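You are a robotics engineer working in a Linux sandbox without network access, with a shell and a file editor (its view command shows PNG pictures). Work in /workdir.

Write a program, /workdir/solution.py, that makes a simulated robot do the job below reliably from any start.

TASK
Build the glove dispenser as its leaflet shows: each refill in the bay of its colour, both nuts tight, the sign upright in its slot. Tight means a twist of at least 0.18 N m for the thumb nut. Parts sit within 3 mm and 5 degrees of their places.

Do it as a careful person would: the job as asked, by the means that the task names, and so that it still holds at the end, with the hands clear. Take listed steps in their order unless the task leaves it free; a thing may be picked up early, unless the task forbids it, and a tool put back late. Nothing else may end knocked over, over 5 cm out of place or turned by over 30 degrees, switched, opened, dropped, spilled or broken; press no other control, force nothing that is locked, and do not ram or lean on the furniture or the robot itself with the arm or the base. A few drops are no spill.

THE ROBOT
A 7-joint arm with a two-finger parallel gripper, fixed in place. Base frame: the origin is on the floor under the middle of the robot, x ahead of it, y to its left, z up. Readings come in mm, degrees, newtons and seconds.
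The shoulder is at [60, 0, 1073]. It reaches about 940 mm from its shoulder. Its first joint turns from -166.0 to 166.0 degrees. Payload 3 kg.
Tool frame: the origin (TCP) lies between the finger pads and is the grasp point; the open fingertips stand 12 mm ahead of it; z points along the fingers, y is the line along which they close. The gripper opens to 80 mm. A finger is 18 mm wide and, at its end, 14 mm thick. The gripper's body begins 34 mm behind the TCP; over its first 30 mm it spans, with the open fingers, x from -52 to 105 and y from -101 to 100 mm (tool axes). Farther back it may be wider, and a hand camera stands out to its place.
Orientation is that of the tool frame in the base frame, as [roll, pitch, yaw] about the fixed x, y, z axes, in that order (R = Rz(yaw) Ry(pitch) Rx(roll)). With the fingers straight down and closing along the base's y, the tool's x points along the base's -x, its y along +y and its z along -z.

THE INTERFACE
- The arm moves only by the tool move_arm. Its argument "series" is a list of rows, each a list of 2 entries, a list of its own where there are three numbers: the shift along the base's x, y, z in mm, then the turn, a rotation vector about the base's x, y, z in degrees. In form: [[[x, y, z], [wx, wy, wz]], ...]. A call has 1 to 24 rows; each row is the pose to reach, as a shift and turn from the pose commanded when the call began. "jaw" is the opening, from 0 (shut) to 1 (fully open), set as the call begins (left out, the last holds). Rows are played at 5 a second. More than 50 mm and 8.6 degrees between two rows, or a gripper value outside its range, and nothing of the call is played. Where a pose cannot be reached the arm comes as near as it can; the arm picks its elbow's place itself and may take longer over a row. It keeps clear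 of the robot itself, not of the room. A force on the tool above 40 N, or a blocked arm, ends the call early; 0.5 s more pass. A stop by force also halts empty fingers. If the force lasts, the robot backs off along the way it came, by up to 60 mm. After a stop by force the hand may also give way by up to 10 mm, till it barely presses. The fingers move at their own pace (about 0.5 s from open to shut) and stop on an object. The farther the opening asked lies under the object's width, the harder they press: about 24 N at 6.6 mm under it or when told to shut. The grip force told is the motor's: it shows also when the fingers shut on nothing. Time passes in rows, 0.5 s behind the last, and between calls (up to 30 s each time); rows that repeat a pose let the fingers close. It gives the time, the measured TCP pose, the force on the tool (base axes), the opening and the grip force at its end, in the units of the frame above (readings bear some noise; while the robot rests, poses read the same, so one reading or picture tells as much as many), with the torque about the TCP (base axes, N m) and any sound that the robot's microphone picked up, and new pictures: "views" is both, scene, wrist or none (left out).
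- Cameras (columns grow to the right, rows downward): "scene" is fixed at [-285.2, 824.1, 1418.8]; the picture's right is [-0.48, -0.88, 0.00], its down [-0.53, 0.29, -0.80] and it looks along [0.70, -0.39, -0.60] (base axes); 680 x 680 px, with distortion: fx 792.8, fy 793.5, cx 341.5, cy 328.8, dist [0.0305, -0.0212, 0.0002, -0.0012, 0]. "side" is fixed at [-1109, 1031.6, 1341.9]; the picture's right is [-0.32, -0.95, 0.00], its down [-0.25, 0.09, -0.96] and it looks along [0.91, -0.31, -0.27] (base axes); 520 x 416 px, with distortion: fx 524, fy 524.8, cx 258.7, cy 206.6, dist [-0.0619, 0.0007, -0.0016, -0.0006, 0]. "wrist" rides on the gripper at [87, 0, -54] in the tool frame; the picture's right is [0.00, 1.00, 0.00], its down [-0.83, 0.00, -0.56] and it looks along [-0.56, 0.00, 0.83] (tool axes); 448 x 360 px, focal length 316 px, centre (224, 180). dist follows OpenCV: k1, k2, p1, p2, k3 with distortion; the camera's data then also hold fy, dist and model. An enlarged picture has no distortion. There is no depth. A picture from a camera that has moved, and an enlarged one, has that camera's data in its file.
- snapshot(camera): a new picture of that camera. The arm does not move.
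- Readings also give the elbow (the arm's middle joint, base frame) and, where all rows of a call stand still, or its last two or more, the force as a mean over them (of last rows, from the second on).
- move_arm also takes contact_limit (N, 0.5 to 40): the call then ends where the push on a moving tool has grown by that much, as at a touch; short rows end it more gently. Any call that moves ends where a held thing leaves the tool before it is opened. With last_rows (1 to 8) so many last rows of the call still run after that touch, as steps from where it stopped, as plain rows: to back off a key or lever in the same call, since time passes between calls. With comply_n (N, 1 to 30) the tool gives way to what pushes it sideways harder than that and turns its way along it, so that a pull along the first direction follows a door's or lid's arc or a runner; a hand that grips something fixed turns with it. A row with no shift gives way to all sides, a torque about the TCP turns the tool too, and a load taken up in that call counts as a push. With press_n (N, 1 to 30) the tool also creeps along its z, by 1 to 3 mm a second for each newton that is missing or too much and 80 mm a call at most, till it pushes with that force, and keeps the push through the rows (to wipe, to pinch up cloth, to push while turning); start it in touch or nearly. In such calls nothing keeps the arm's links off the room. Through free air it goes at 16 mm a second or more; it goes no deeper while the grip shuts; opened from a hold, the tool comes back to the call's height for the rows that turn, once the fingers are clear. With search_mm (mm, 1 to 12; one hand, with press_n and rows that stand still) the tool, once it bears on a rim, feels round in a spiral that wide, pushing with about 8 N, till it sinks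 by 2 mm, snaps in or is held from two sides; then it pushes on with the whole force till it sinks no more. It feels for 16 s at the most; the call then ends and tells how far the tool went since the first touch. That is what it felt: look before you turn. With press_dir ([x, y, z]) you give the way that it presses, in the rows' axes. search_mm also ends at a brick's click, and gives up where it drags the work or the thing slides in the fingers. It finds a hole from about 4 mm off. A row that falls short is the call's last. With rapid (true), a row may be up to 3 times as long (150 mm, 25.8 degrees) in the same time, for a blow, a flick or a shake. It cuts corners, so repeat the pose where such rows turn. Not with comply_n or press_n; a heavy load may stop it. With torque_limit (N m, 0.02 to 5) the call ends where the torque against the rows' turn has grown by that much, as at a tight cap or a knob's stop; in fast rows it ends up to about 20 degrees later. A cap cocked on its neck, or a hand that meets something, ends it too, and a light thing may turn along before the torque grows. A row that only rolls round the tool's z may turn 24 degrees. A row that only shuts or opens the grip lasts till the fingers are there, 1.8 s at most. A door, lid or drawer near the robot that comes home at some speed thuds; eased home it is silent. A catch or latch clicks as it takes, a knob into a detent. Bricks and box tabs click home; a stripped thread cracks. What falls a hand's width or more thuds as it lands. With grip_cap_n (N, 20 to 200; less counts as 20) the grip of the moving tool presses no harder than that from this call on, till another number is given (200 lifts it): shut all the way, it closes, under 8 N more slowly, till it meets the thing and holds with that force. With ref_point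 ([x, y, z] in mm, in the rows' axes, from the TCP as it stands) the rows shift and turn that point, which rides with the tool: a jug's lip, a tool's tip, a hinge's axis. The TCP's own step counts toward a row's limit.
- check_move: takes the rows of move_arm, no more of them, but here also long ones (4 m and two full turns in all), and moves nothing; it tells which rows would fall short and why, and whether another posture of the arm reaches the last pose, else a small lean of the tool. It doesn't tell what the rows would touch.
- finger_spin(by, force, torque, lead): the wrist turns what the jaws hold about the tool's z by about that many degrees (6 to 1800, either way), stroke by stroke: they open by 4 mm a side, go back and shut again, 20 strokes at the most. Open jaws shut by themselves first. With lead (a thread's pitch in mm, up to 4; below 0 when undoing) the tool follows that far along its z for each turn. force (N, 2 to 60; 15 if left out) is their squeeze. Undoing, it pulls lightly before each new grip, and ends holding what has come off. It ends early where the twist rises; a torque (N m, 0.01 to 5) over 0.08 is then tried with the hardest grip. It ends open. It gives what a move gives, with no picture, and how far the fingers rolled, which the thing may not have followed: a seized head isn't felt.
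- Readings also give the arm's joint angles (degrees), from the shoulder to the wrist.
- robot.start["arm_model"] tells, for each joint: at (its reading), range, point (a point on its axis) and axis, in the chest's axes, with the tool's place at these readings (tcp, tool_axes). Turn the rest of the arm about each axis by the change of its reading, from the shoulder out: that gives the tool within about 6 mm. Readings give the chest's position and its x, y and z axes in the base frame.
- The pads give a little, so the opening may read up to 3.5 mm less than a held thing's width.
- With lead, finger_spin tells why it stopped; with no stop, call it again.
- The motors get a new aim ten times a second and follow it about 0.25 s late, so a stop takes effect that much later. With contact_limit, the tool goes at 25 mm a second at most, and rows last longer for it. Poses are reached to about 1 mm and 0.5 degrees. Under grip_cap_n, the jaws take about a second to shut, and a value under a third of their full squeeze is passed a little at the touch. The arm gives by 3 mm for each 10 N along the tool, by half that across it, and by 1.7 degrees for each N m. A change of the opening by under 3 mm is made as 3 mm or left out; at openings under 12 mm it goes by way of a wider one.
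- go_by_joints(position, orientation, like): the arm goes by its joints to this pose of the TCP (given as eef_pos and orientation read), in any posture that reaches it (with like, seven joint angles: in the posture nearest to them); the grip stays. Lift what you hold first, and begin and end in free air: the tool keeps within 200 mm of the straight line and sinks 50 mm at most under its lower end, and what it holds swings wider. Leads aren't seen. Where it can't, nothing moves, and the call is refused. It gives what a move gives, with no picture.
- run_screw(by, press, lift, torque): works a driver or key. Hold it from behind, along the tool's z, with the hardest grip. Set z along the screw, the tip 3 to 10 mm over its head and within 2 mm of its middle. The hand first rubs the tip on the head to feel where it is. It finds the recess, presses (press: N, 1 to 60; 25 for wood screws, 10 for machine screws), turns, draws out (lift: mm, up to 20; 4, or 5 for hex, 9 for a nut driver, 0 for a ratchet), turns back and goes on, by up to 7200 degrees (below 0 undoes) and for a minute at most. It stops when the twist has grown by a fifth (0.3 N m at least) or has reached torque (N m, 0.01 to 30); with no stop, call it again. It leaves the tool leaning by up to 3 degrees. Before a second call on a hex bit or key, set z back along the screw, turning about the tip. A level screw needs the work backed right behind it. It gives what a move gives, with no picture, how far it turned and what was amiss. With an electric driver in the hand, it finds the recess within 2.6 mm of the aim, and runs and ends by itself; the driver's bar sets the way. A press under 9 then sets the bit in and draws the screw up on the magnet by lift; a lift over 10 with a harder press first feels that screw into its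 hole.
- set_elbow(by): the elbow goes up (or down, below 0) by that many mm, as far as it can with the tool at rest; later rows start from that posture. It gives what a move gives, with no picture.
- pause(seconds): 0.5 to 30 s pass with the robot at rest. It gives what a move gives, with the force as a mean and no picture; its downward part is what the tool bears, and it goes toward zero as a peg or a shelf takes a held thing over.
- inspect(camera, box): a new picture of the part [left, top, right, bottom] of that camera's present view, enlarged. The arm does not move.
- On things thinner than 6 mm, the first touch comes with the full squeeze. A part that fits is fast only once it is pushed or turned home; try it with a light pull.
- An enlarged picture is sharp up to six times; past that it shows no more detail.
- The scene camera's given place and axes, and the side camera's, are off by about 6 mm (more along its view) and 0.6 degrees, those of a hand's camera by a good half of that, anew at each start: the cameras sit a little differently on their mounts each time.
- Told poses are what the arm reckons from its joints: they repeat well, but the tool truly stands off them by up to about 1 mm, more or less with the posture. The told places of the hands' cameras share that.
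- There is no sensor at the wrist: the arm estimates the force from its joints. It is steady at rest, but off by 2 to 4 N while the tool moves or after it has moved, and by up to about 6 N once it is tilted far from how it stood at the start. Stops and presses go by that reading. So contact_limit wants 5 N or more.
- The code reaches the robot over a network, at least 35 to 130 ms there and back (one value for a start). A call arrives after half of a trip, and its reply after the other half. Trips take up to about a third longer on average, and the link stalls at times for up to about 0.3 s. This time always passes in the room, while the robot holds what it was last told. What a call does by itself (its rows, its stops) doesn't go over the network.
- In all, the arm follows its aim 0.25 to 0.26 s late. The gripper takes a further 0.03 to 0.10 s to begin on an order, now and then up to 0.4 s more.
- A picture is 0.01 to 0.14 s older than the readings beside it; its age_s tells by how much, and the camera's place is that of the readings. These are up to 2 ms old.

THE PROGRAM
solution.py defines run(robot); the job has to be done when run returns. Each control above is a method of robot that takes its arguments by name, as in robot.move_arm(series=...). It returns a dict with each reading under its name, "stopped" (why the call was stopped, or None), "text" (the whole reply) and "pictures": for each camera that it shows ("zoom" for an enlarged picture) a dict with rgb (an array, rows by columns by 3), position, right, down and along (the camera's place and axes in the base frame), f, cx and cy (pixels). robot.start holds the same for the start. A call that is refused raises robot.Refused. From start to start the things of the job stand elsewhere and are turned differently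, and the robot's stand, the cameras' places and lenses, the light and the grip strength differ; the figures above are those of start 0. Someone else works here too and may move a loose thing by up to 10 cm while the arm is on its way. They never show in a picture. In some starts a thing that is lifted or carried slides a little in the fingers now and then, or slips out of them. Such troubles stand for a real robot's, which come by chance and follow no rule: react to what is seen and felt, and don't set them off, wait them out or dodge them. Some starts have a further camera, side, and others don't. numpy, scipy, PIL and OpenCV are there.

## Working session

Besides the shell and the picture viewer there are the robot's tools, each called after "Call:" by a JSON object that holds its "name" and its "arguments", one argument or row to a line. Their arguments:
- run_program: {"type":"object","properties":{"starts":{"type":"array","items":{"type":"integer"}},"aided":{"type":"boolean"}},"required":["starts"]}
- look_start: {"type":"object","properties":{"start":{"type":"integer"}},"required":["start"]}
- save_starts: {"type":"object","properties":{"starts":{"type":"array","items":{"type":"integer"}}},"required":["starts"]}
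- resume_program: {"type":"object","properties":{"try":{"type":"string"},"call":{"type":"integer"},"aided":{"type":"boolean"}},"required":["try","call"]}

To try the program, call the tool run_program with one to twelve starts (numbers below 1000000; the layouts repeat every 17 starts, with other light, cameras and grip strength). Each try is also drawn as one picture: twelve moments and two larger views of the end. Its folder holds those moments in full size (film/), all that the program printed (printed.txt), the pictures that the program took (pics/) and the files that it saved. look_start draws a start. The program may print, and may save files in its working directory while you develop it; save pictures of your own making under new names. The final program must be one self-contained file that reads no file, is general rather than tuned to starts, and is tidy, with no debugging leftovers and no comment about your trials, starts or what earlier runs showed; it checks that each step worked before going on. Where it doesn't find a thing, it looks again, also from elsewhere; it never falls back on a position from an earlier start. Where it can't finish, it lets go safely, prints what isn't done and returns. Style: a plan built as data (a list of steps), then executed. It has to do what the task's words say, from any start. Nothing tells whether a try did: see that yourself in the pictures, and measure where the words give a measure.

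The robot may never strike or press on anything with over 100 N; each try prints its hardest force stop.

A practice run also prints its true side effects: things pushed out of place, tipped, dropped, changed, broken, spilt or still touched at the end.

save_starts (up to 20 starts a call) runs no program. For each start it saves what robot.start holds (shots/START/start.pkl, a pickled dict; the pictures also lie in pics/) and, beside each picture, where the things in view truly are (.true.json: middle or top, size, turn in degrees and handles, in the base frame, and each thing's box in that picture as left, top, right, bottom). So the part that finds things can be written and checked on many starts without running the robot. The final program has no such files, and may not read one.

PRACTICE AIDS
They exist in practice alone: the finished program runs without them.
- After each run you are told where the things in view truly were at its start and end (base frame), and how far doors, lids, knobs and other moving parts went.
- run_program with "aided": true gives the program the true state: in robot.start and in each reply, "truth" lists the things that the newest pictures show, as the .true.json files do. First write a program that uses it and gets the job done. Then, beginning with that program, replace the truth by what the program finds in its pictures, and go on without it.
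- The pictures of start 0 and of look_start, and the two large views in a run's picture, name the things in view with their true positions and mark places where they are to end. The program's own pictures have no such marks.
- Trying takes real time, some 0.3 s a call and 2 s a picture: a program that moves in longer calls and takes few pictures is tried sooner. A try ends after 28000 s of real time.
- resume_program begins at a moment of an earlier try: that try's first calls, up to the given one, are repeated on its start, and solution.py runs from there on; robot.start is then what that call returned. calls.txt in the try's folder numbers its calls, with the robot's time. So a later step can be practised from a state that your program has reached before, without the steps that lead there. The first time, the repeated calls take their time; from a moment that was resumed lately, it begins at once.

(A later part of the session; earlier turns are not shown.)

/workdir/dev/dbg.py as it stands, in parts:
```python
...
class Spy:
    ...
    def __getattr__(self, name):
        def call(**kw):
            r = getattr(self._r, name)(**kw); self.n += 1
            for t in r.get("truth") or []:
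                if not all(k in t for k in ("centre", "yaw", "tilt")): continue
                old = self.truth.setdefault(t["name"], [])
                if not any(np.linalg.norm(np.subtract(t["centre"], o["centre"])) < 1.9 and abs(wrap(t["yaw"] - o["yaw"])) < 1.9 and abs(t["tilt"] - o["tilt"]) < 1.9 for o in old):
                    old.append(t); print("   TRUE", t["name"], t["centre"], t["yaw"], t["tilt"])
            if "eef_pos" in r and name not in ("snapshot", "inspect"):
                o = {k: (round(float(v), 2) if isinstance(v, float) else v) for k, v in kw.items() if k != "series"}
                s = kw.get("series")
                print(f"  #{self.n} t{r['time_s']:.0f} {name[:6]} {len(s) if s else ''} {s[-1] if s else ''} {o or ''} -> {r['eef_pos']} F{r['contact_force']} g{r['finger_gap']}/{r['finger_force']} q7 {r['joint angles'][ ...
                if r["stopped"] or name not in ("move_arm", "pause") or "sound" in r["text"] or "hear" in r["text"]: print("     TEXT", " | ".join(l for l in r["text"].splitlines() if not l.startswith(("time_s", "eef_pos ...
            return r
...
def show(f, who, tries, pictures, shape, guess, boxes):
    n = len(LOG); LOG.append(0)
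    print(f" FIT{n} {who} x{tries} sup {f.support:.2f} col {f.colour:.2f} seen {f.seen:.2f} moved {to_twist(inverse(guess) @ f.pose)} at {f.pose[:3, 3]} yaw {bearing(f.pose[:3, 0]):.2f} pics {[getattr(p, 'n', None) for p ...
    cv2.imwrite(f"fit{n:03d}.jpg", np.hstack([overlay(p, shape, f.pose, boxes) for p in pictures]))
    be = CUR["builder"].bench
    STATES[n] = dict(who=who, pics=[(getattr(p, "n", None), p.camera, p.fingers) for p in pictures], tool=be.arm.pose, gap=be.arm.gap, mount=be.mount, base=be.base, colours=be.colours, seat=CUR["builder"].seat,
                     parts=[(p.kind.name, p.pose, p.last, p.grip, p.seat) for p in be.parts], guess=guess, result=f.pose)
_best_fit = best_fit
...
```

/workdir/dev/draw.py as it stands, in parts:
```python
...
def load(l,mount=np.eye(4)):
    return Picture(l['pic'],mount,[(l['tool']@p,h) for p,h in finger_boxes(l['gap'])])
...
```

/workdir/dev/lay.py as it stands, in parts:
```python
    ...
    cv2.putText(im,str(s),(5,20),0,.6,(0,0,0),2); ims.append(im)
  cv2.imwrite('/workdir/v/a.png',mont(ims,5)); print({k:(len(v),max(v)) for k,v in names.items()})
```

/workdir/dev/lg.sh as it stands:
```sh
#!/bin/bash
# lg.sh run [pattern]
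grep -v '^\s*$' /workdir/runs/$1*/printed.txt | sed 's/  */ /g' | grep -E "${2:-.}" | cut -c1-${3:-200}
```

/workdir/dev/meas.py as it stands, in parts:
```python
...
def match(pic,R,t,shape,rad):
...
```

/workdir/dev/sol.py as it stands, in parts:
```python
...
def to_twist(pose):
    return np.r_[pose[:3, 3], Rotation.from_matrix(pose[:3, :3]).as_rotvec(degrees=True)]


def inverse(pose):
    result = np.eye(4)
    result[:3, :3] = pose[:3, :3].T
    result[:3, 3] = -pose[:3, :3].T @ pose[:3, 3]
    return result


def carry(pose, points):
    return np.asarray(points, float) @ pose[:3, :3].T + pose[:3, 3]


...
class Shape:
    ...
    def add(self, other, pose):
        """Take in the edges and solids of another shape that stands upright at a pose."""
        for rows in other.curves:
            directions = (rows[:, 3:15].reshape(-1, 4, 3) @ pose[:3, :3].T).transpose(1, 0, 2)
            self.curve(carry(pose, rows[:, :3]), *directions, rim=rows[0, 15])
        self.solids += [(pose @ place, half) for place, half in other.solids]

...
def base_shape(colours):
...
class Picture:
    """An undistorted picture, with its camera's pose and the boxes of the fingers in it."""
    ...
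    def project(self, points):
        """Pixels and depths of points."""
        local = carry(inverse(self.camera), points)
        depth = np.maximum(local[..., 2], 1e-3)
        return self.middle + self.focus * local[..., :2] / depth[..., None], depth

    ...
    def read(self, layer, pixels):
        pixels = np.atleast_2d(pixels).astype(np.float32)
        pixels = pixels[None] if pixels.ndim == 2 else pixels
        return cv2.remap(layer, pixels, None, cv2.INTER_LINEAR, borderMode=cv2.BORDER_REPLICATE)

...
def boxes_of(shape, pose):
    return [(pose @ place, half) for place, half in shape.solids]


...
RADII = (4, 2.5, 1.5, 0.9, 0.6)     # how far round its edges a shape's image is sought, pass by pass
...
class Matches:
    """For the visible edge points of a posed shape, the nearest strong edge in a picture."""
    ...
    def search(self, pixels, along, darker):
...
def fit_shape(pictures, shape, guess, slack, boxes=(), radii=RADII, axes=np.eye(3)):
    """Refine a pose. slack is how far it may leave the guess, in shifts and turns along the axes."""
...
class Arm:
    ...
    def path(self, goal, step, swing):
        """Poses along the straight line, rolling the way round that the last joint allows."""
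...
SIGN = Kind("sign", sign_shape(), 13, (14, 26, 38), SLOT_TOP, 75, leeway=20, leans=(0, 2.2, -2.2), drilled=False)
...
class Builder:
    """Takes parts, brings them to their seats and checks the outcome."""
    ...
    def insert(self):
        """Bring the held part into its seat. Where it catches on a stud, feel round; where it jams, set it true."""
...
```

```bash
cd /workdir && python - <<'E'
s=open('dev/dbg.py').read()
s=s.replace('''            for t in r.get("truth") or []:''','''            if r.get("truth"): CUR["truth"] = r["truth"]
            for t in r.get("truth") or []:''')
s=s.replace("guess=guess, result=f.pose)","guess=guess, result=f.pose, truth=CUR.get('truth'))")
open('dev/dbg.py','w').write(s)
E
cat > dev/hist.py <<'E'
import sys,glob,json,re,pickle; sys.path.insert(0,'/workdir/dev')
import sol
from sol import *
np.set_printoptions(precision=2,suppress=True,linewidth=200)
class Run:
    def __init__(s,name):
        s.dir=f'/workdir/runs/{name}'; s.states=pickle.load(open(s.dir+'/states.pkl','rb'))
        calls=[int(l.split()[0]) for l in open(s.dir+'/calls.txt') if 'snapshot' in l or 'inspect' in l]
        files=sorted((f for f in glob.glob(s.dir+'/pics/*.png') if '/000_' not in f),key=lambda f:int(f.split('/')[-1].split('_')[0]))
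        s.files=dict(zip(calls,files)); s.log=open(s.dir+'/printed.txt').read().splitlines()
        s.info={}; cur=''; phase=''; true={}
        for l in s.log:
            if l.startswith('> fit '): cur=l[6:]
            if l.startswith('> '): phase=l[2:].split()[0]
            m=re.match(r'\s+TRUE (.*?) \[(.*?)\] (\S+) (\S+)',l)
            if m: true[m[1]]=(np.array(m[2].split(','),float),float(m[3]),float(m[4]))
            m=re.match(r' FIT(\d+) ',l)
            if m: s.info[int(m[1])]=dict(cur=cur,phase=phase,true=dict(true),line=l)
    def data(s,n):
        f=s.files[n]; d=json.load(open(f[:-3]+'json')); d['rgb']=cv2.imread(f)[...,::-1].copy(); return d
    def pics(s,k):
        out=[]
        for n,cam,fing in s.states[k]['pics']:
            p=Picture(s.data(n),fingers=fing); p.camera=cam; out.append(p)
        return out
    def builder(s,k):
        st=s.states[k]; start=pickle.load(open('/workdir/shots/0/start.pkl','rb'))
        b=Builder(type('R',(),dict(start=start))()); be=b.bench
        b.arm.pose=st['tool']; b.arm.gap=st['gap']; be.mount=st['mount']; be.base=st['base']; be.colours=st['colours']; be.base_shape=base_shape(be.colours); b.seat=st['seat']; b.centred=True
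        for p,(n,pose,last,grip,seat) in zip(be.parts,st['parts']): p.pose,p.last,p.grip,p.seat=pose,last,grip,seat
        return b
def overlay(pic, shape, pose, boxes, k=1.4):
    im = cv2.resize((255 * (np.clip(pic.image[..., ::-1], 0, 255) / 255.) ** .7).astype(np.uint8), None, fx=k, fy=k, interpolation=cv2.INTER_CUBIC)
    m = Matches(pic, shape, pose, boxes, 0.6)
    if m.count:
        for u, ok in zip(pic.project(carry(pose, m.local))[0], m.near * m.firmness):
            cv2.circle(im, tuple((((u + .5) * k - .5) * 8).astype(int).tolist()), 7, (0, 255, 0) if ok > .5 else (0, 0, 255), -1, cv2.LINE_AA, 3)
    return im
E
cat > dev/sg1.py <<'E'
from hist import *
for name in ['024_start10']+[f'025_start{s}' for s in (9,11,12,13,14,15,18,19,20)]:
    r=Run(name); ks=[k for k,i in r.info.items() if i['cur']=='sign' and r.states[k]['who']=='see_load' and i['phase']=='line_up'][:2]
    g0=r.states[ks[0]]['parts'][-1][3]
    for k in ks:
        st=r.states[k]; tool=st['tool']; pics=r.pics(k); true=r.info[k]['true']['gloves sign']; out=[]
        guess=tool@g0
        for slack in ((4,.4,3,.35,4,.25),(4,1.5,3,1,4,1),(4,3,6,2,4,2)):
            f=fit_shape(pics,SIGN.shape,guess,slack,boxes_of(base_shape(st['colours']),st['base']),(*RADII,.4),tool[:3,:3])
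            out.append(f'{f.support:.2f} {to_twist(inverse(tool)@f.pose@inverse(g0))[[0,1,2,4]]} dz {f.pose[2,3]-true[0][2]+1:5.1f}')
        print(name,k,f'prior dz {guess[2,3]-true[0][2]+1:.1f} |',' | '.join(out))
E
cd dev && python sg1.py
```

```text
024_start10 96 prior dz 0.2 | 0.98 [1.84 0.73 0.28 0.1 ] dz  -0.1 | 0.98 [ 2.04  1.02 -0.15  0.04] dz   0.3 | 0.98 [ 2.05  1.04 -0.18  0.03] dz   0.3
024_start10 98 prior dz 0.9 | 0.96 [1.89 0.82 0.59 0.21] dz   0.3 | 0.95 [ 2.2   1.15 -0.12  0.1 ] dz   1.0 | 0.95 [ 2.22  1.19 -0.17  0.09] dz   1.1
025_start9 107 prior dz 1.6 | 0.86 [ 3.06 -0.53 -5.6  -0.88] dz   7.4 | 0.93 [ 3.13 -1.32 -5.8  -0.92] dz   7.6 | 0.93 [ 3.81 -1.34 -7.32 -1.17] dz   9.2
025_start9 109 prior dz 2.1 | 0.73 [ 3.17 -1.11 -5.2  -0.82] dz   7.5 | 0.93 [ 2.68 -1.6  -4.06 -0.61] dz   6.3 | 0.91 [ 4.5  -1.18 -8.14 -1.27] dz  10.6
025_start11 92 prior dz 1.0 | 0.73 [-0.22  0.39 -1.32 -0.52] dz   2.5 | 0.64 [-0.11  1.3  -1.51 -0.56] dz   2.7 | 0.79 [  5.7   -0.   -13.44  -2.55] dz  15.2
025_start11 94 prior dz 0.4 | 0.79 [ 1.57  0.74 -1.04  0.14] dz   1.5 | 0.84 [ 1.36  1.22 -0.6   0.21] dz   1.0 | 0.85 [ 2.14  1.07 -2.29 -0.07] dz   2.8
025_start12 95 prior dz -0.6 | 0.88 [1.09 0.71 0.01 0.34] dz  -0.7 | 0.91 [ 1.84  1.27 -1.53  0.08] dz   0.9 | 0.89 [ 2.59  1.44 -3.07 -0.19] dz   2.5
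025_start12 97 prior dz -0.3 | 0.97 [ 2.13  0.87 -2.15 -0.15] dz   1.9 | 0.95 [ 2.59  1.28 -3.11 -0.31] dz   2.9 | 0.93 [ 3.13  1.47 -4.22 -0.5 ] dz   4.0
025_start13 102 prior dz -0.1 | 0.95 [-0.01  0.81 -2.57 -0.08] dz   2.5 | 0.95 [ 0.1   0.88 -2.81 -0.12] dz   2.7 | 0.95 [ 0.36  0.92 -3.39 -0.21] dz   3.3
025_start13 104 prior dz -0.3 | 0.95 [-0.11  0.86 -2.53 -0.11] dz   2.2 | 0.95 [-0.01  0.93 -2.76 -0.15] dz   2.5 | 0.95 [ 0.24  0.97 -3.31 -0.24] dz   3.0
025_start14 94 prior dz -0.4 | 0.99 [-0.09  0.46  0.02  0.02] dz  -0.4 | 0.99 [ 0.03  0.56 -0.26 -0.02] dz  -0.1 | 0.99 [ 0.07  0.59 -0.37 -0.03] dz   0.0
025_start14 96 prior dz 0.1 | 0.99 [-0.31  0.11 -0.37 -0.  ] dz   0.5 | 1.00 [-0.3   0.12 -0.41 -0.01] dz   0.5 | 1.00 [-0.24  0.13 -0.55 -0.03] dz   0.7
025_start15 95 prior dz -0.7 | 0.94 [-1.68 -1.    2.32  0.47] dz  -3.1 | 0.99 [-0.95 -1.35  0.95  0.21] dz  -1.7 | 0.99 [-0.69 -1.46  0.48  0.11] dz  -1.2
025_start15 97 prior dz 0.5 | 0.78 [-1.47 -1.21  1.56  0.3 ] dz  -1.2 | 0.71 [-0.72 -1.42  0.17  0.01] dz   0.3 | 0.68 [-0.64 -1.42  0.01 -0.02] dz   0.5
025_start18 96 prior dz -0.3 | 0.96 [-1.68 -1.42  2.28  0.56] dz  -2.7 | 0.97 [-1.25 -1.76  1.53  0.4 ] dz  -1.9 | 0.97 [-1.3  -1.81  1.61  0.42] dz  -2.0
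025_start18 98 prior dz 0.0 | 0.76 [-0.34 -1.66  2.09  1.74] dz  -2.5 | 0.66 [-0.01 -1.67  1.48  1.61] dz  -1.8 | 0.67 [-0.19 -1.53  1.81  1.68] dz  -2.2
025_start19 95 prior dz 0.3 | 0.91 [ 0.99 -0.8  -0.33  0.01] dz   0.6 | 0.92 [ 1.09 -0.91 -0.55 -0.03] dz   0.9 | 0.92 [ 1.27 -0.94 -0.92 -0.09] dz   1.3
025_start19 97 prior dz 0.2 | 0.90 [ 1.36 -0.82 -1.09 -0.27] dz   1.3 | 0.90 [ 1.34 -0.94 -1.04 -0.26] dz   1.3 | 0.90 [ 1.53 -0.93 -1.44 -0.33] dz   1.7
025_start20 98 prior dz -2.6 | 0.93 [ 2.24  0.63 -0.44  0.42] dz  -2.2 | 0.94 [ 2.42  0.72 -0.85  0.35] dz  -1.8 | 0.93 [ 2.65  0.8  -1.36  0.27] dz  -1.2
025_start20 100 prior dz -2.8 | 0.90 [ 2.15  0.56 -0.62  0.41] dz  -2.3 | 0.92 [ 2.4   0.71 -1.2   0.32] dz  -1.7 | 0.92 [ 2.62  0.8  -1.69  0.24] dz  -1.2
```

```bash
cd /workdir && cat > dev/sg2.py <<'E'
from hist import *
for name in ['024_start10']+[f'025_start{s}' for s in (9,11,12,13,14,15,18,19,20,21)]:
    r=Run(name); seen=set(); out=[]
    c=[l for l in r.log if 'CENTRE' in l][0]; c=float(re.search(r'float64\((.*?)\)',c)[1])
    first=True
    for k,i in r.info.items():
        st=r.states[k]
        if st['who']!='see_load' or i['phase'] not in('line_up','centre_camera') or i['cur'] in seen: continue
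        if first: first=False; continue
        seen.add(i['cur']); b=r.builder(k); part=b.bench.held; tool=st['tool']
        f=fit_shape(r.pics(k),part.kind.shape,st['result'],(4,3,3 if part.kind is not SIGN else .05,1,4,1 if not part.kind.round else .01),boxes_of(b.bench.base_shape,st['base']),(*RADII,.4),tool[:3,:3])
        g=inverse(tool)@f.pose; off=carry(g,inverse(g)[:3,3]*[0,1,1])[1]
        n=g[:3,0]*np.sign(g[1,0])
        out.append(f"{i['cur'].split()[-1][:3]} {off+c:+.1f}({np.degrees(n[0]):+.1f},{np.degrees(n[2]):+.1f})" if not part.kind.round else f"nut {g[1,3]+c:+.1f}")
    print(name[4:],f'C{c:+.1f}',' '.join(out))
E
cd dev && python sg2.py
```

```text
start10 C-1.2 che -1.1(+0.0,+0.2) che -1.1(+0.1,-0.0) ref -1.1(+0.3,+0.4) ref -1.0(-0.2,+1.2) ref -1.4(-0.1,+0.6) bar -0.1(-0.3,-0.1) nut -0.8 nut -1.2 sig -0.1(+0.2,+0.0)
start9 C+1.3 che +1.3(-0.2,+0.0) che +1.2(-0.1,-0.7) ref +1.2(+0.3,-0.5) ref +0.9(+0.1,-0.5) ref -0.6(+0.3,-0.2) bar -0.9(+0.4,+0.2) nut +1.2 nut +1.0 sig -0.2(-0.5,+0.3)
start11 C+0.0 che +0.2(+0.2,+0.3) che +0.3(+0.3,+0.1) ref +0.3(+0.2,+0.4) ref +0.2(-0.1,+0.5) ref +0.1(+0.2,+0.5) bar +1.6(-0.0,-0.0) nut +0.6 nut -1.2 sig +0.4(+0.3,+0.2)
start12 C-1.4 che -1.4(+0.2,+0.3) che -1.4(+0.3,-0.2) ref -1.3(+0.4,+0.7) ref -1.6(+0.2,+0.7) ref -1.7(+0.3,+0.0) bar -0.5(-0.3,+0.2) nut -1.3 nut -1.4 sig -0.3(+0.2,-0.0)
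start13 C+0.1 che +0.1(-0.1,-0.2) che -0.9(+0.0,+0.3) ref -0.7(+0.4,-0.8) ref -0.6(+0.8,-2.5) ref -0.5(+0.2,-0.7) bar +0.9(+0.1,-0.1) nut +0.4 nut -1.8 sig +1.0(-0.2,-0.1)
start14 C-1.0 che -1.0(+0.0,-0.3) che +1.1(-0.1,+0.8) ref +1.3(+0.1,-0.0) ref +1.1(+0.1,+0.1) ref +1.1(-0.0,-0.3) bar -0.6(-0.4,+0.0) nut +1.0 nut +1.1 sig -0.5(-0.0,-0.1)
start15 C+0.4 che +0.5(+0.1,-0.3) che +0.7(+0.1,-0.4) ref +0.6(+0.2,+0.2) ref +0.5(-0.1,-0.2) ref +0.7(+0.1,-0.3) bar -1.3(+0.4,-0.4) nut -1.6 nut +0.9 sig -0.7(+0.3,+0.2)
start18 C+1.4 che +1.4(+0.1,+0.3) che +1.2(-0.0,-0.5) ref +1.2(-0.2,-0.5) ref +1.0(-0.4,-0.9) ref +1.0(+0.0,-1.3) bar +0.6(+0.6,-0.3) nut -1.3 nut +1.1 sig -0.3(+0.2,+0.1)
start19 C+0.2 che +0.2(+0.1,+0.2) che -1.6(+0.1,-0.6) ref -1.6(-0.2,-1.0) ref -1.6(+0.3,-1.4) ref -2.1(+0.2,-1.1) bar -0.8(+0.6,-0.3) nut -1.1 nut -0.9 sig -0.8(+0.1,-0.1)
start20 C+0.7 che +0.7(+0.1,+0.5) che +0.7(+0.2,-0.2) ref +0.0(+0.0,-0.1) ref +0.2(+0.1,+1.2) ref +0.1(+0.3,-0.4) bar +1.5(-0.1,-0.4) nut +1.0 nut +0.2 sig +1.4(-0.2,-0.0)
start21 C+1.3 che +1.2(-0.2,+0.2) che +1.3(-0.2,-0.0) ref +1.5(-0.0,+0.0) ref +1.1(-0.1,-0.2) ref +1.3(-0.0,-0.1) bar +1.7(-0.2,-0.3) nut +1.3
```

```bash
cd /workdir && dev/lg.sh 025_start16 "." 200 | awk '/> survey/,/> recover/' | grep -vE "pause|TEXT" | head -30; cd dev && python - <<'E'
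from hist import *
r=Run('025_start16'); ims=[]
for n in sorted(r.files):
    d=r.data(n)
    if n<28 or n>100: continue
    p=Picture(d); c=p.project(np.array([[875,195,791.],[875,195,858]]))[0]
    if np.all((c[0]>-20)&(c[0]<p.size+20)):
        im=np.ascontiguousarray((255*(d['rgb'][...,::-1]/255.)**.7).astype(np.uint8)); cv2.putText(im,str(n),(5,20),0,.7,(0,255,255),2); ims.append(im)
ims=(ims+[np.zeros_like(ims[0])]*6)[:6]
cv2.imwrite('/workdir/v/a.png',np.vstack([np.hstack(ims[:3]),np.hstack(ims[3:])]))
E
```

```text
> survey
 #28 t43 move_a 20 [[-294.6, 157.3, 108.0], [1.1, 0.9, -135.0]] {'jaw': 1.0} -> [288.9, 545.1, 1059.2] F[0.1, -0.9, 0.6] g80.2/0.1 q7 0.5 ez 1352 
 #31 t50 move_a 9 [[241.1, -187.6, 0.6], [0.2, 0.3, -30.0]] {'jaw': 1.0} -> [530.0, 356.9, 1060.2] F[0.3, 1.0, 1.0] g80.2/0.1 q7 -2.8 ez 1352 
 #34 t56 move_a 9 [[115.9, -282.1, -0.5], [-0.3, 0.0, -30.0]] {'jaw': 1.0} -> [645.5, 74.6, 1059.8] F[0.6, 1.2, 1.5] g80.2/0.0 q7 -5.5 ez 1349 
 #37 t63 move_a 19 [[-267.2, 490.1, -0.1], [0.0, -0.1, 130.2]] {'jaw': 1.0} -> [378.8, 564.9, 1059.8] F[0.2, 0.9, 1.2] g80.2/0.1 q7 -67.5 ez 1340 
 #40 t68 move_a 10 [[238.9, -234.7, -0.0], [-0.0, -0.0, -30.1]] {'jaw': 1.0} -> [617.4, 330.0, 1059.4] F[0.0, 1.1, 0.2] g80.2/0.1 q7 -70.8 ez 1340 
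 #44 t74 move_a 10 [[91.1, -322.8, 0.1], [-0.1, 0.1, -30.2]] {'jaw': 1.0} -> [708.4, 7.2, 1059.8] F[-0.3, 1.9, -0.4] g80.2/0.0 q7 -73.6 ez 1338 
 #48 t82 move_a 21 [[-469.2, 614.1, -0.0], [0.1, 0.2, -80.1]] {'jaw': 1.0} -> [239.3, 621.5, 1059.5] F[0.5, 1.4, 1.6] g80.2/0.0 q7 68.2 ez 1341 
 #52 t88 move_a 10 [[286.2, -172.2, 0.2], [-0.4, -0.3, -29.5]] {'jaw': 1.0} -> [526.1, 449.2, 1059.6] F[0.8, 1.1, 0.6] g80.2/0.1 q7 65.1 ez 1339 
 #56 t94 move_a 10 [[162.3, -292.9, 0.1], [0.2, 0.1, -30.3]] {'jaw': 1.0} -> [687.6, 156.3, 1060.1] F[0.9, 3.0, 1.6] g80.2/0.0 q7 62.4 ez 1338 
 #59 t100 move_a 19 [[-456.8, 249.8, -0.3], [0.0, -0.2, 129.8]] {'jaw': 1.0} -> [231.1, 406.7, 1059.2] F[0.1, 0.1, 0.0] g80.2/0.0 q7 -0.5 ez 1398 
 #62 t104 move_a 7 [[179.6, -140.0, 0.4], [-0.0, -0.1, -29.9]] {'jaw': 1.0} -> [411.2, 265.5, 1060.2] F[-0.7, 2.1, 1.6] g80.2/0.0 q7 1.8 ez 1398 
 #66 t109 move_a 7 [[86.4, -210.3, -0.5], [0.3, 0.4, -29.7]] {'jaw': 1.0} -> [497.5, 55.5, 1059.5] F[0.5, 1.4, -0.2] g80.2/0.0 q7 3.3 ez 1397 
 #70 t116 move_a 19 [[-177.2, 370.3, 0.1], [0.2, -0.2, 129.9]] {'jaw': 1.0} -> [319.5, 426.8, 1059.8] F[0.5, 0.1, 0.6] g80.2/0.1 q7 -66.8 ez 1395 
 #74 t121 move_a 8 [[178.8, -187.2, -0.2], [0.1, -0.3, -29.8]] {'jaw': 1.0} -> [499.1, 239.1, 1059.5] F[0.7, 0.7, 0.9] g80.2/0.0 q7 -65.9 ez 1395 
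 #77 t125 move_a 8 [[60.4, -250.8, 0.2], [-0.2, 0.4, -30.3]] {'jaw': 1.0} -> [558.7, -12.0, 1059.4] F[0.9, 0.2, 1.1] g80.2/0.0 q7 -64.6 ez 1395 
 #81 t132 move_a 17 [[-377.5, 494.9, 0.3], [-0.4, -0.3, -80.1]] {'jaw': 1.0} -> [181.4, 483.6, 1059.6] F[0.6, 0.4, 1.8] g80.2/0.1 q7 66.2 ez 1395 
 #85 t137 move_a 8 [[225.0, -125.1, -0.1], [0.3, -0.2, -29.8]] {'jaw': 1.0} -> [407.0, 357.7, 1059.9] F[-1.0, 1.1, 1.3] g80.2/0.1 q7 66.9 ez 1395 
 #89 t142 move_a 8 [[132.6, -220.8, -0.2], [0.0, -0.1, -29.9]] {'jaw': 1.0} -> [539.2, 137.4, 1059.9] F[0.7, 2.3, 1.7] g80.2/0.1 q7 68.4 ez 1396 
! survey: Trouble nowhere to be seen: sign
> recover
> survey
 #94 t150 move_a 19 [[-250.4, 407.1, -5.3], [-0.5, 0.3, 129.9]] {'jaw': 1.0} -> [288.9, 544.2, 1059.5] F[0.4, 0.2, -0.6] g80.2/0.0 q7 1.4 ez 1351 
 #98 t158 move_a 9 [[241.6, -186.9, -0.0], [0.3, -0.2, -29.8]] {'jaw': 1.0} -> [530.2, 357.0, 1059.0] F[-0.2, 0.4, 0.2] g80.2/0.1 q7 -0.9 ez 1353 
 #101 t164 move_a 9 [[115.9, -282.4, 0.7], [0.1, 0.5, -30.1]] {'jaw': 1.0} -> [646.2, 74.8, 1059.8] F[0.7, 2.6, 0.9] g80.2/0.1 q7 -4.4 ez 1350 
 #104 t171 move_a 16 [[-334.4, 469.8, -94.1], [-0.2, -0.2, 57.7]] {'jaw': 1.0} -> [311.8, 544.8, 966.0] F[-0.9, 0.6, 0.9] g80.2/0.0 q7 2.2 ez 1331 
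 TRUE pen [1098.0, 158.0, 725.0] -39.0 0
 #107 t178 move_a 15 [[420.0, -311.2, -0.2], [0.2, -0.1, -45.7]] {'jaw': 1.0} -> [731.6, 233.7, 966.0] F[-0.6, 1.7, 0.7] g80.2/0.0 q7 -3.9 ez 1230 
 #111 t183 move_a 5 [[-68.3, -126.2, 0.2], [-0.0, 0.1, -9.5]] {'jaw': 1.0} -> [663.1, 107.6, 965.7] F[0.4, 0.8, 0.2] g80.2/0.0 q7 -4.2 ez 1322 
 #114 t188 move_a 18 [[-284.9, 457.0, 94.0], [-0.2, -0.1, 127.3]] {'jaw': 1.0} -> [378.4, 564.5, 1060.0] F[-1.0, 1.0, 0.3] g80.2/0.1 q7 -64.8 ez 1339 
```

View /workdir/v/a.png

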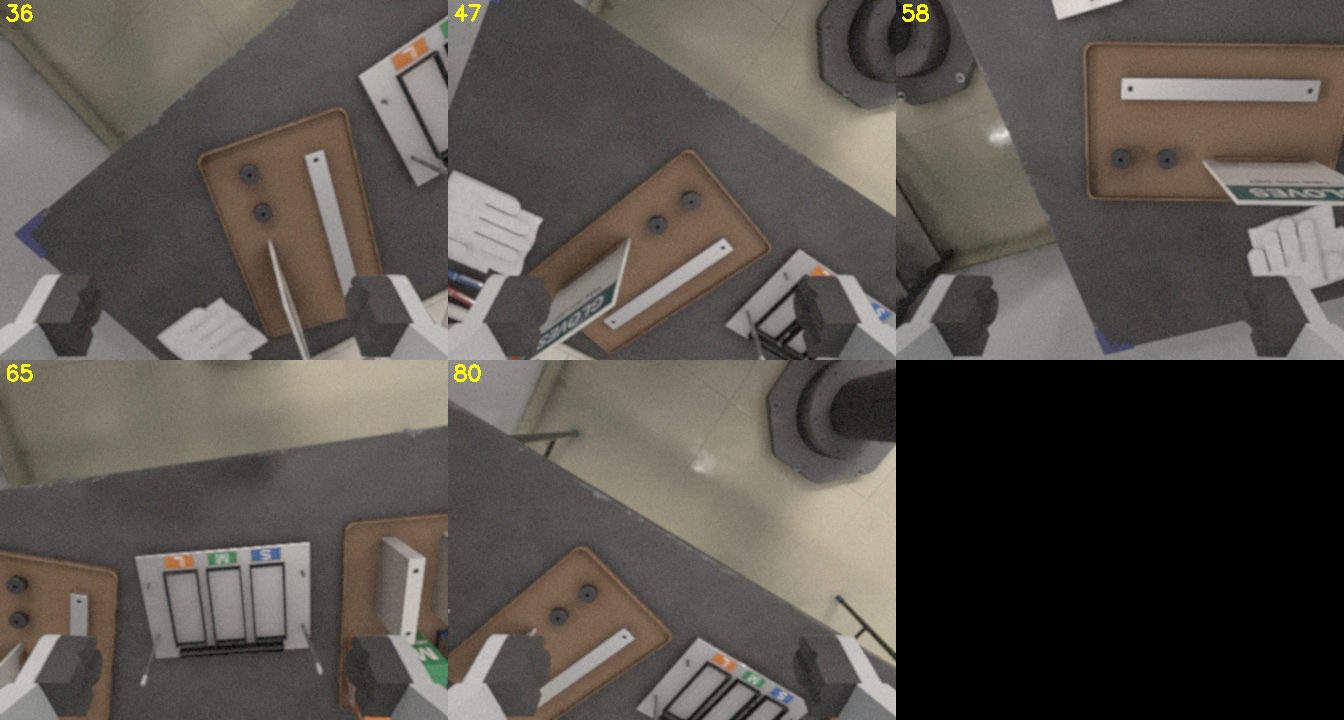

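```bash
cd /workdir && ls dev dev/src && wc -l dev/src/* && cat dev/src/a_geometry.py dev/src/b_shapes.py
```

```text
dev:
build.py
cal009.pkl
dbg.py
draw.py
e_step.py
ex1.py
ex2.py
ex_lib.py
hist.py
lay.py
lg.sh
meas.py
meas2.py
meas3.py
mock1.py
mont.py
off.py
probe.py
rect.py
sg1.py
sg2.py
slides.py
sol.py
src
src_022
src_024
stat.py
t1.py
tq1.py
tq2.py
v1.py
v2.py
v3.py
v4.py
v5.py
v6.py
v7.py
v8.py
v9.py

dev/src:
a_geometry.py
b_shapes.py
c_vision.py
d_arm.py
e_kit.py
f_bench.py
g_build.py
h_plan.py
  115 dev/src/a_geometry.py
  210 dev/src/b_shapes.py
  314 dev/src/c_vision.py
  148 dev/src/d_arm.py
   66 dev/src/e_kit.py
  284 dev/src/f_bench.py
  413 dev/src/g_build.py
   57 dev/src/h_plan.py
 1607 total
"""Build the glove dispenser: cheeks, refills, keeper bar, thumb nuts, sign.

Lengths are in mm and angles in degrees. A pose is a 4 x 4 matrix in the robot's base frame.
Things are found by fitting their edge models to pictures, chiefly those of the hand camera.
"""
import contextlib
import itertools
from dataclasses import dataclass, field

import cv2
import numpy as np
from scipy.optimize import least_squares
from scipy.spatial.transform import Rotation

X, Y, Z = np.eye(3)


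class Trouble(Exception):
    """One attempt at a step has failed; the step may be tried again."""


class BadGrip(Trouble):
    """The part in the fingers has to be put down and taken anew."""


class BaseMoved(Trouble):
    """The base has to be looked for anew."""


# ---------------------------------------------------------------- geometry

def first(entry):
    return entry[0]


def shift(x=0.0, y=0.0, z=0.0):
    pose = np.eye(4)
    pose[:3, 3] = x, y, z
    return pose


def turn(axis, angle):
    pose = np.eye(4)
    pose[:3, :3] = Rotation.from_rotvec(np.asarray(axis, float) * angle, degrees=True).as_matrix()
    return pose


def from_twist(twist):
    """The pose of a shift and a rotation vector, given as six numbers."""
    return shift(*twist[:3]) @ turn(twist[3:], 1.0)


def to_twist(pose):
    return np.r_[pose[:3, 3], Rotation.from_matrix(pose[:3, :3]).as_rotvec(degrees=True)]


def inverse(pose):
    result = np.eye(4)
    result[:3, :3] = pose[:3, :3].T
    result[:3, 3] = -pose[:3, :3].T @ pose[:3, 3]
    return result


def carry(pose, points):
    return np.asarray(points, float) @ pose[:3, :3].T + pose[:3, 3]


def unit(vectors):
    return vectors / (np.linalg.norm(vectors, axis=-1, keepdims=True) + 1e-12)


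def wrap(angle):
    return (angle + 180.0) % 360.0 - 180.0


def bearing(vector):
    return float(np.degrees(np.arctan2(vector[1], vector[0])))


def difference(pose, goal):
    """Shift and turn, in base axes, that take a pose to a goal."""
    return np.r_[goal[:3, 3] - pose[:3, 3], to_twist(goal @ inverse(pose))[3:]]


def apart(pose, other):
    """Distance and angle between two poses."""
    step = difference(pose, other)
    return float(np.linalg.norm(step[:3])), float(np.linalg.norm(step[3:]))


def raised(pose, height):
    return shift(z=height) @ pose


def at_height(pose, height):
    return raised(pose, height - pose[2, 3])


def level(pose):
    return shift(*pose[:3, 3]) @ turn(Z, bearing(pose[:3, 0]))


DOWN = turn(X, 180)
HALF_TURN = turn(Z, 180)


def hand_pose(position, heading, pitch=0.0):
    """Fingers down, the camera's side towards the heading; a positive pitch lowers the camera."""
    return shift(*position) @ turn(Z, heading) @ DOWN @ turn(Y, -pitch)


def heading_of(tool):
    return bearing(np.cross(Z, tool[:3, 1]))


# ---------------------------------------------------------------- models of the kit and of the hand

OPENING = 80.0
FINGER_TIP = 12.0                       # how far the fingertips stand ahead of the TCP
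PLATE = np.array([120.0, 87.0, 5.0])    # half sizes; the base's origin is the middle of the plate's top
PLATE_HEIGHT = 12.0
BAY_PITCH = 60.0
LABEL_Y = -75.0
STUD_X, STUD_Y, STUD_TOP = 109.0, 44.0, 97.0
SLOT_Y, SLOT_TOP = 74.5, 16.0
TRAY_FLOOR = 4.0
REFILL_COLOURS = ("blue", "green", "orange")
NONE = np.zeros(3)


class Shape:
    """Edges, colour spots and solid boxes of a thing, in its own frame."""

    def __init__(self, half=NONE, step=2.5):
        self.half = np.array(half, float)
        self.step = step
        self.curves = []
        self.posts = []     # upright cylinders (x, y, radius, bottom, top), seen by their outline
        self.spots = []     # (point, face normal, colour)
        self.solids = []    # (pose, half sizes)
        self._samples = None

    def curve(self, points, tangents, face, other, dark=NONE, rim=False):
        """An edge between two faces. dark points to its darker side; a rim shows only as an outline."""
        columns = [np.broadcast_to(c, points.shape) for c in (points, unit(tangents), face, other, dark)]
        self.curves.append(np.column_stack(columns + [np.full((len(points), 2), (rim, len(self.curves)))]))

    def line(self, start, end, face, other, dark=NONE, rim=False):
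        start, end = np.array(start, float), np.array(end, float)
        count = max(4, int(np.linalg.norm(end - start) / self.step))
        self.curve(np.linspace(start, end, count + 2)[1:-1], end - start, face, other, dark, rim)

    def ring(self, middle, radii, up, slopes=(0, 0), dark=0):
        """A level ellipse between two sloping faces; dark is 1 for a darker inside and -1 for a lighter one."""
        for quarter in range(4):
            angles = (quarter - 0.5 + (np.arange(7) + 0.5) / 7) * np.pi / 2
            out = np.column_stack([np.cos(angles), np.sin(angles), np.zeros(7)])
            scale = np.r_[np.broadcast_to(radii, 2), 0]
            faces = [up * np.cos(slope) + out * np.sin(slope) for slope in np.radians(slopes)]
            self.curve(middle + out * scale, np.cross(Z, out) * scale, *faces, -dark * out)

    def sides(self, middle, half_x, half_y):
        """The sides of a level rectangle, as start, end and outward direction."""
        for out, along in ((X * half_x, Y * half_y), (Y * half_y, X * half_x)):
            for sign in (1, -1):
                yield middle + sign * out - along, middle + sign * out + along, unit(sign * out)

    def block(self, middle, half, outline=True):
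        self.solids.append((shift(*middle), np.array(half, float)))
        if not outline:
            return
        for up in (Z, -Z):
            for start, end, out in self.sides(middle + up * half[2], half[0], half[1]):
                self.line(start, end, up, out)
        for a, b in itertools.product((1, -1), repeat=2):
            self.line(middle + half * [a, b, -1], middle + half * [a, b, 1], a * X, b * Y)

    def fence(self, middle, inner, outer, height):
        """A black wall round a rectangle on the plate."""
        for start, end, out in self.sides(middle, *outer):
            self.line(start, end, out, out, dark=Z)
            self.line(start + Z * height, end + Z * height, Z, out, dark=-Z - out, rim=True)
        for start, end, out in self.sides(middle, *inner):
            self.line(start, end, -out, -out, dark=Z)
            self.line(start + Z * height, end + Z * height, Z, -out, dark=out - Z, rim=True)
            thick = (np.r_[outer, 0] - np.r_[inner, 0]) * abs(out) / 2
            self.block((start + end + Z * height) / 2 + thick * out,
                       np.r_[outer, 0] * (1 - abs(out)) + thick + Z * height / 2, outline=False)

    def paint(self, colour, face, xs, ys, zs):
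        self.spots += [(np.array(point, float), face, colour) for point in itertools.product(xs, ys, zs)]

    def add(self, other, pose):
        """Take in the edges and solids of another shape that stands upright at a pose."""
        for rows in other.curves:
            directions = (rows[:, 3:15].reshape(-1, 4, 3) @ pose[:3, :3].T).transpose(1, 0, 2)
            self.curve(carry(pose, rows[:, :3]), *directions, rim=rows[0, 15])
        self.solids += [(pose @ place, half) for place, half in other.solids]

    def samples(self):
        if self._samples is None:
            self._samples = np.vstack(self.curves)
        return self._samples

    def edges_from(self, eye):
        """Points, tangents, dark sides and curve numbers of the edges that face an eye, and what must be in view
        for each to show: the point itself or, for a rim, the bit of the plate behind it."""
        rows = self.samples()
        sight = unit(eye - rows[:, :3])
        face, other, rim = (rows[:, 6:9] * sight).sum(1), (rows[:, 9:12] * sight).sum(1), rows[:, 15] > 0
        behind = rows[:, :3] - sight * (rim * rows[:, 2] / np.maximum(sight[:, 2], 0.05))[:, None]
        outlined = (face > 0) & (other <= 0.02) & np.all(abs(behind[:, :2]) < self.half[:2], axis=1)
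        found = [np.column_stack([rows[:, :6], rows[:, 12:15], behind, rows[:, 16]])[
            np.where(rim, outlined, np.maximum(face, other) > 0.02)]]
        for number, (x, y, radius, bottom, top) in enumerate(self.posts):
            towards = (eye - [x, y, 0]) * [1, 1, 0]
            sine = radius / max(np.linalg.norm(towards), 1e-6)
            for side in (0, 1) if sine < 0.5 else ():
                out = unit(towards) * sine + np.cross(Z, unit(towards)) * np.sqrt(1 - sine ** 2) * (2 * side - 1)
                line = np.linspace([x, y, bottom], [x, y, top], max(5, int((top - bottom) / self.step))) + out * radius
                found.append([np.r_[point, Z, NONE, point, len(self.curves) + 2 * number + side] for point in line])
        found = np.vstack(found)
        return found[:, :3], found[:, 3:6], found[:, 6:9], found[:, 12].astype(int), found[:, 9:12]


def base_shape(colours):
    shape = Shape(PLATE, step=4.0)
    shape.block(-Z * PLATE[2], PLATE, outline=False)
    for start, end, out in shape.sides(NONE, PLATE[0] - 0.2, PLATE[1] - 0.2):
        shape.line(start, end, Z, out)
    for x, colour in zip((-BAY_PITCH, 0, BAY_PITCH), colours):
        shape.fence(X * x, (21, 59), (24.5, 62.5), 9.6)
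        for start, end, _ in shape.sides(np.array([x, LABEL_Y, 0.8]), 20.1, 9.55):
            shape.line(start, end, Z, Z)
        shape.paint(colour, Z, (x - 15, x + 15), (LABEL_Y - 5, LABEL_Y, LABEL_Y + 5), (0.8,))
    shape.fence(Y * SLOT_Y, (75.5, 2.25), (79.6, 6.25), SLOT_TOP - 1.6)
    for x in (-STUD_X, STUD_X):
        shape.posts += [(x, STUD_Y, 3.0, 4, 78), (x, STUD_Y, 3.0, 85, 94), (x, -STUD_Y, 3.0, 2, 10)]
        shape.ring(np.array([x, STUD_Y, STUD_TOP]), 2.0, Z)
        shape.block([x, STUD_Y, STUD_TOP / 2], [2.1, 2.1, STUD_TOP / 2], outline=False)
    return shape


def drilled_shape(half, hole_y, colour):
    shape = Shape(half)
    shape.block(NONE, shape.half)
    for sign in (1, -1):
        for y in (hole_y, -hole_y):
            shape.ring(np.array([0, y, sign * half[2]]), 3.8, sign * Z, dark=1)
        shape.paint(colour, sign * Z, (-half[0] / 2, half[0] / 2), np.linspace(-0.8, 0.8, 7) * hole_y, (sign * half[2],))
        shape.paint(colour, sign * X, (sign * half[0],), np.linspace(-0.8, 0.8, 4) * half[1], (-half[2] / 2, half[2] / 2))
        shape.paint(colour, sign * Y, (0,), (sign * half[1],), (-half[2] / 2, 0, half[2] / 2))
    return shape


def refill_shape(colour):
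    shape = Shape((20, 58, 36))
    shape.block(NONE, shape.half)
    shape.ring(Z * 36.0, (13.8, 28.1), Z, dark=-1)
    shape.paint(colour, Z, (-14, 0, 14), (-52, -38, 38, 52), (36,))
    shape.paint("white", Z, (-8, 8), (-10, 0, 10), (36,))
    shape.paint(colour, -Z, (-14, 0, 14), (-52, -20, 20, 52), (-36,))
    for sign in (1, -1):
        shape.paint(colour, sign * X, (sign * 20,), (-54, 54), (-5, 10, 25))
        shape.paint(colour, sign * X, (sign * 20,), (-30, 0, 30), (32,))
        shape.paint(colour, sign * Y, (-17, 17), (sign * 58,), (-30, 0, 30))
    return shape


def nut_shape():
    shape = Shape((13, 13, 7.5))
    shape.block(Z * 1.9, np.array([9, 9, 5.6]), outline=False)
    shape.posts.append((0, 0, 13.2, -2, 6))
    for up, height in ((Z, 7.5), (-Z, -3.75)):
        shape.ring(Z * height - up * 0.6, 13.0, up, (45, 90))
        shape.ring(Z * height, 12.4, up, (0, 45))
        shape.ring(up * 7.5, 3.37, up, dark=1)
        shape.paint("black", up, (-6, 6), (-6, 0, 6), (height,))
    return shape


def sign_shape():
    shape = Shape((2, 75, 67.5))
    shape.block(NONE, shape.half, outline=False)
    shape.paint("white", Z, (0,), np.linspace(-70, 70, 8), (67.5,))
    for start, end, out in shape.sides(Z * 67.5, 2, 75):
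        shape.line(start, end, Z, out, dark=out)
    for face in (X, -X):
        shape.line(face * 2 + [0, -75, 27], face * 2 + [0, 75, 27], face, face, dark=Z)
        shape.paint("teal", face, (2 * face[0],), (-70, -64, -58, 58, 64, 70), (38, 47, 56))
        for end in (Y, -Y):
            corner = face * 2 + end * 75 - Z * 67.5
            shape.line(corner, corner + Z * 135, face, end)
            shape.line(corner, corner - end * 12, face, -Z)
    for end in (Y, -Y):
        shape.line(end * 75 - Z * 67.5 - X * 2, end * 75 - Z * 67.5 + X * 2, end, -Z)
    return shape


def finger_shape(gap):
    """The borders between the black pads and the white fingers, in the tool's frame."""
    shape = Shape(step=1.0)
    for side in (1, -1):
        corner = np.array([8.75, side * (gap / 2 + 9.0), -5.5])
        shape.line(corner + Z, corner + Z * 14, X, X, dark=-side * Y)
        shape.line(corner - side * Y * 1.5, corner - side * Y * 7.5, X, X)
    return shape


def finger_boxes(gap):
    sections = ((-9, FINGER_TIP, 9, 14.5), (-16, -9, 10, 19), (-23, -16, 10.5, 23.5), (-37, -23, 10.5, 26.5))
    return [(shift(0, side * (gap + thick) / 2, (back + front) / 2), np.array([wide, thick / 2, (front - back) / 2]))
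            for back, front, wide, thick in sections for side in (1, -1)]


def body_boxes():
    """The gripper's body, the cameras and the wrist, as boxes in the tool's frame."""
    spans = (((-21, 21), (-102, 102), (-130, -35)), ((-53, -21), (-18, 18), (-85, -43)),
             ((72, 106), (-15, 15), (-80, -34)), ((21, 80), (-8, 8), (-105, -66)),
             ((-26, 26), (-90, 90), (-165, -110)))
    boxes = [(shift(*np.mean(span, 1)), np.ptp(span, axis=1) / 2) for span in spans]
    wrist = [(turn(Z, angle) @ shift(z=-180), np.array([44.0, 18.0, 70.0])) for angle in (0, 45, 90, 135)]
    return boxes + wrist
```

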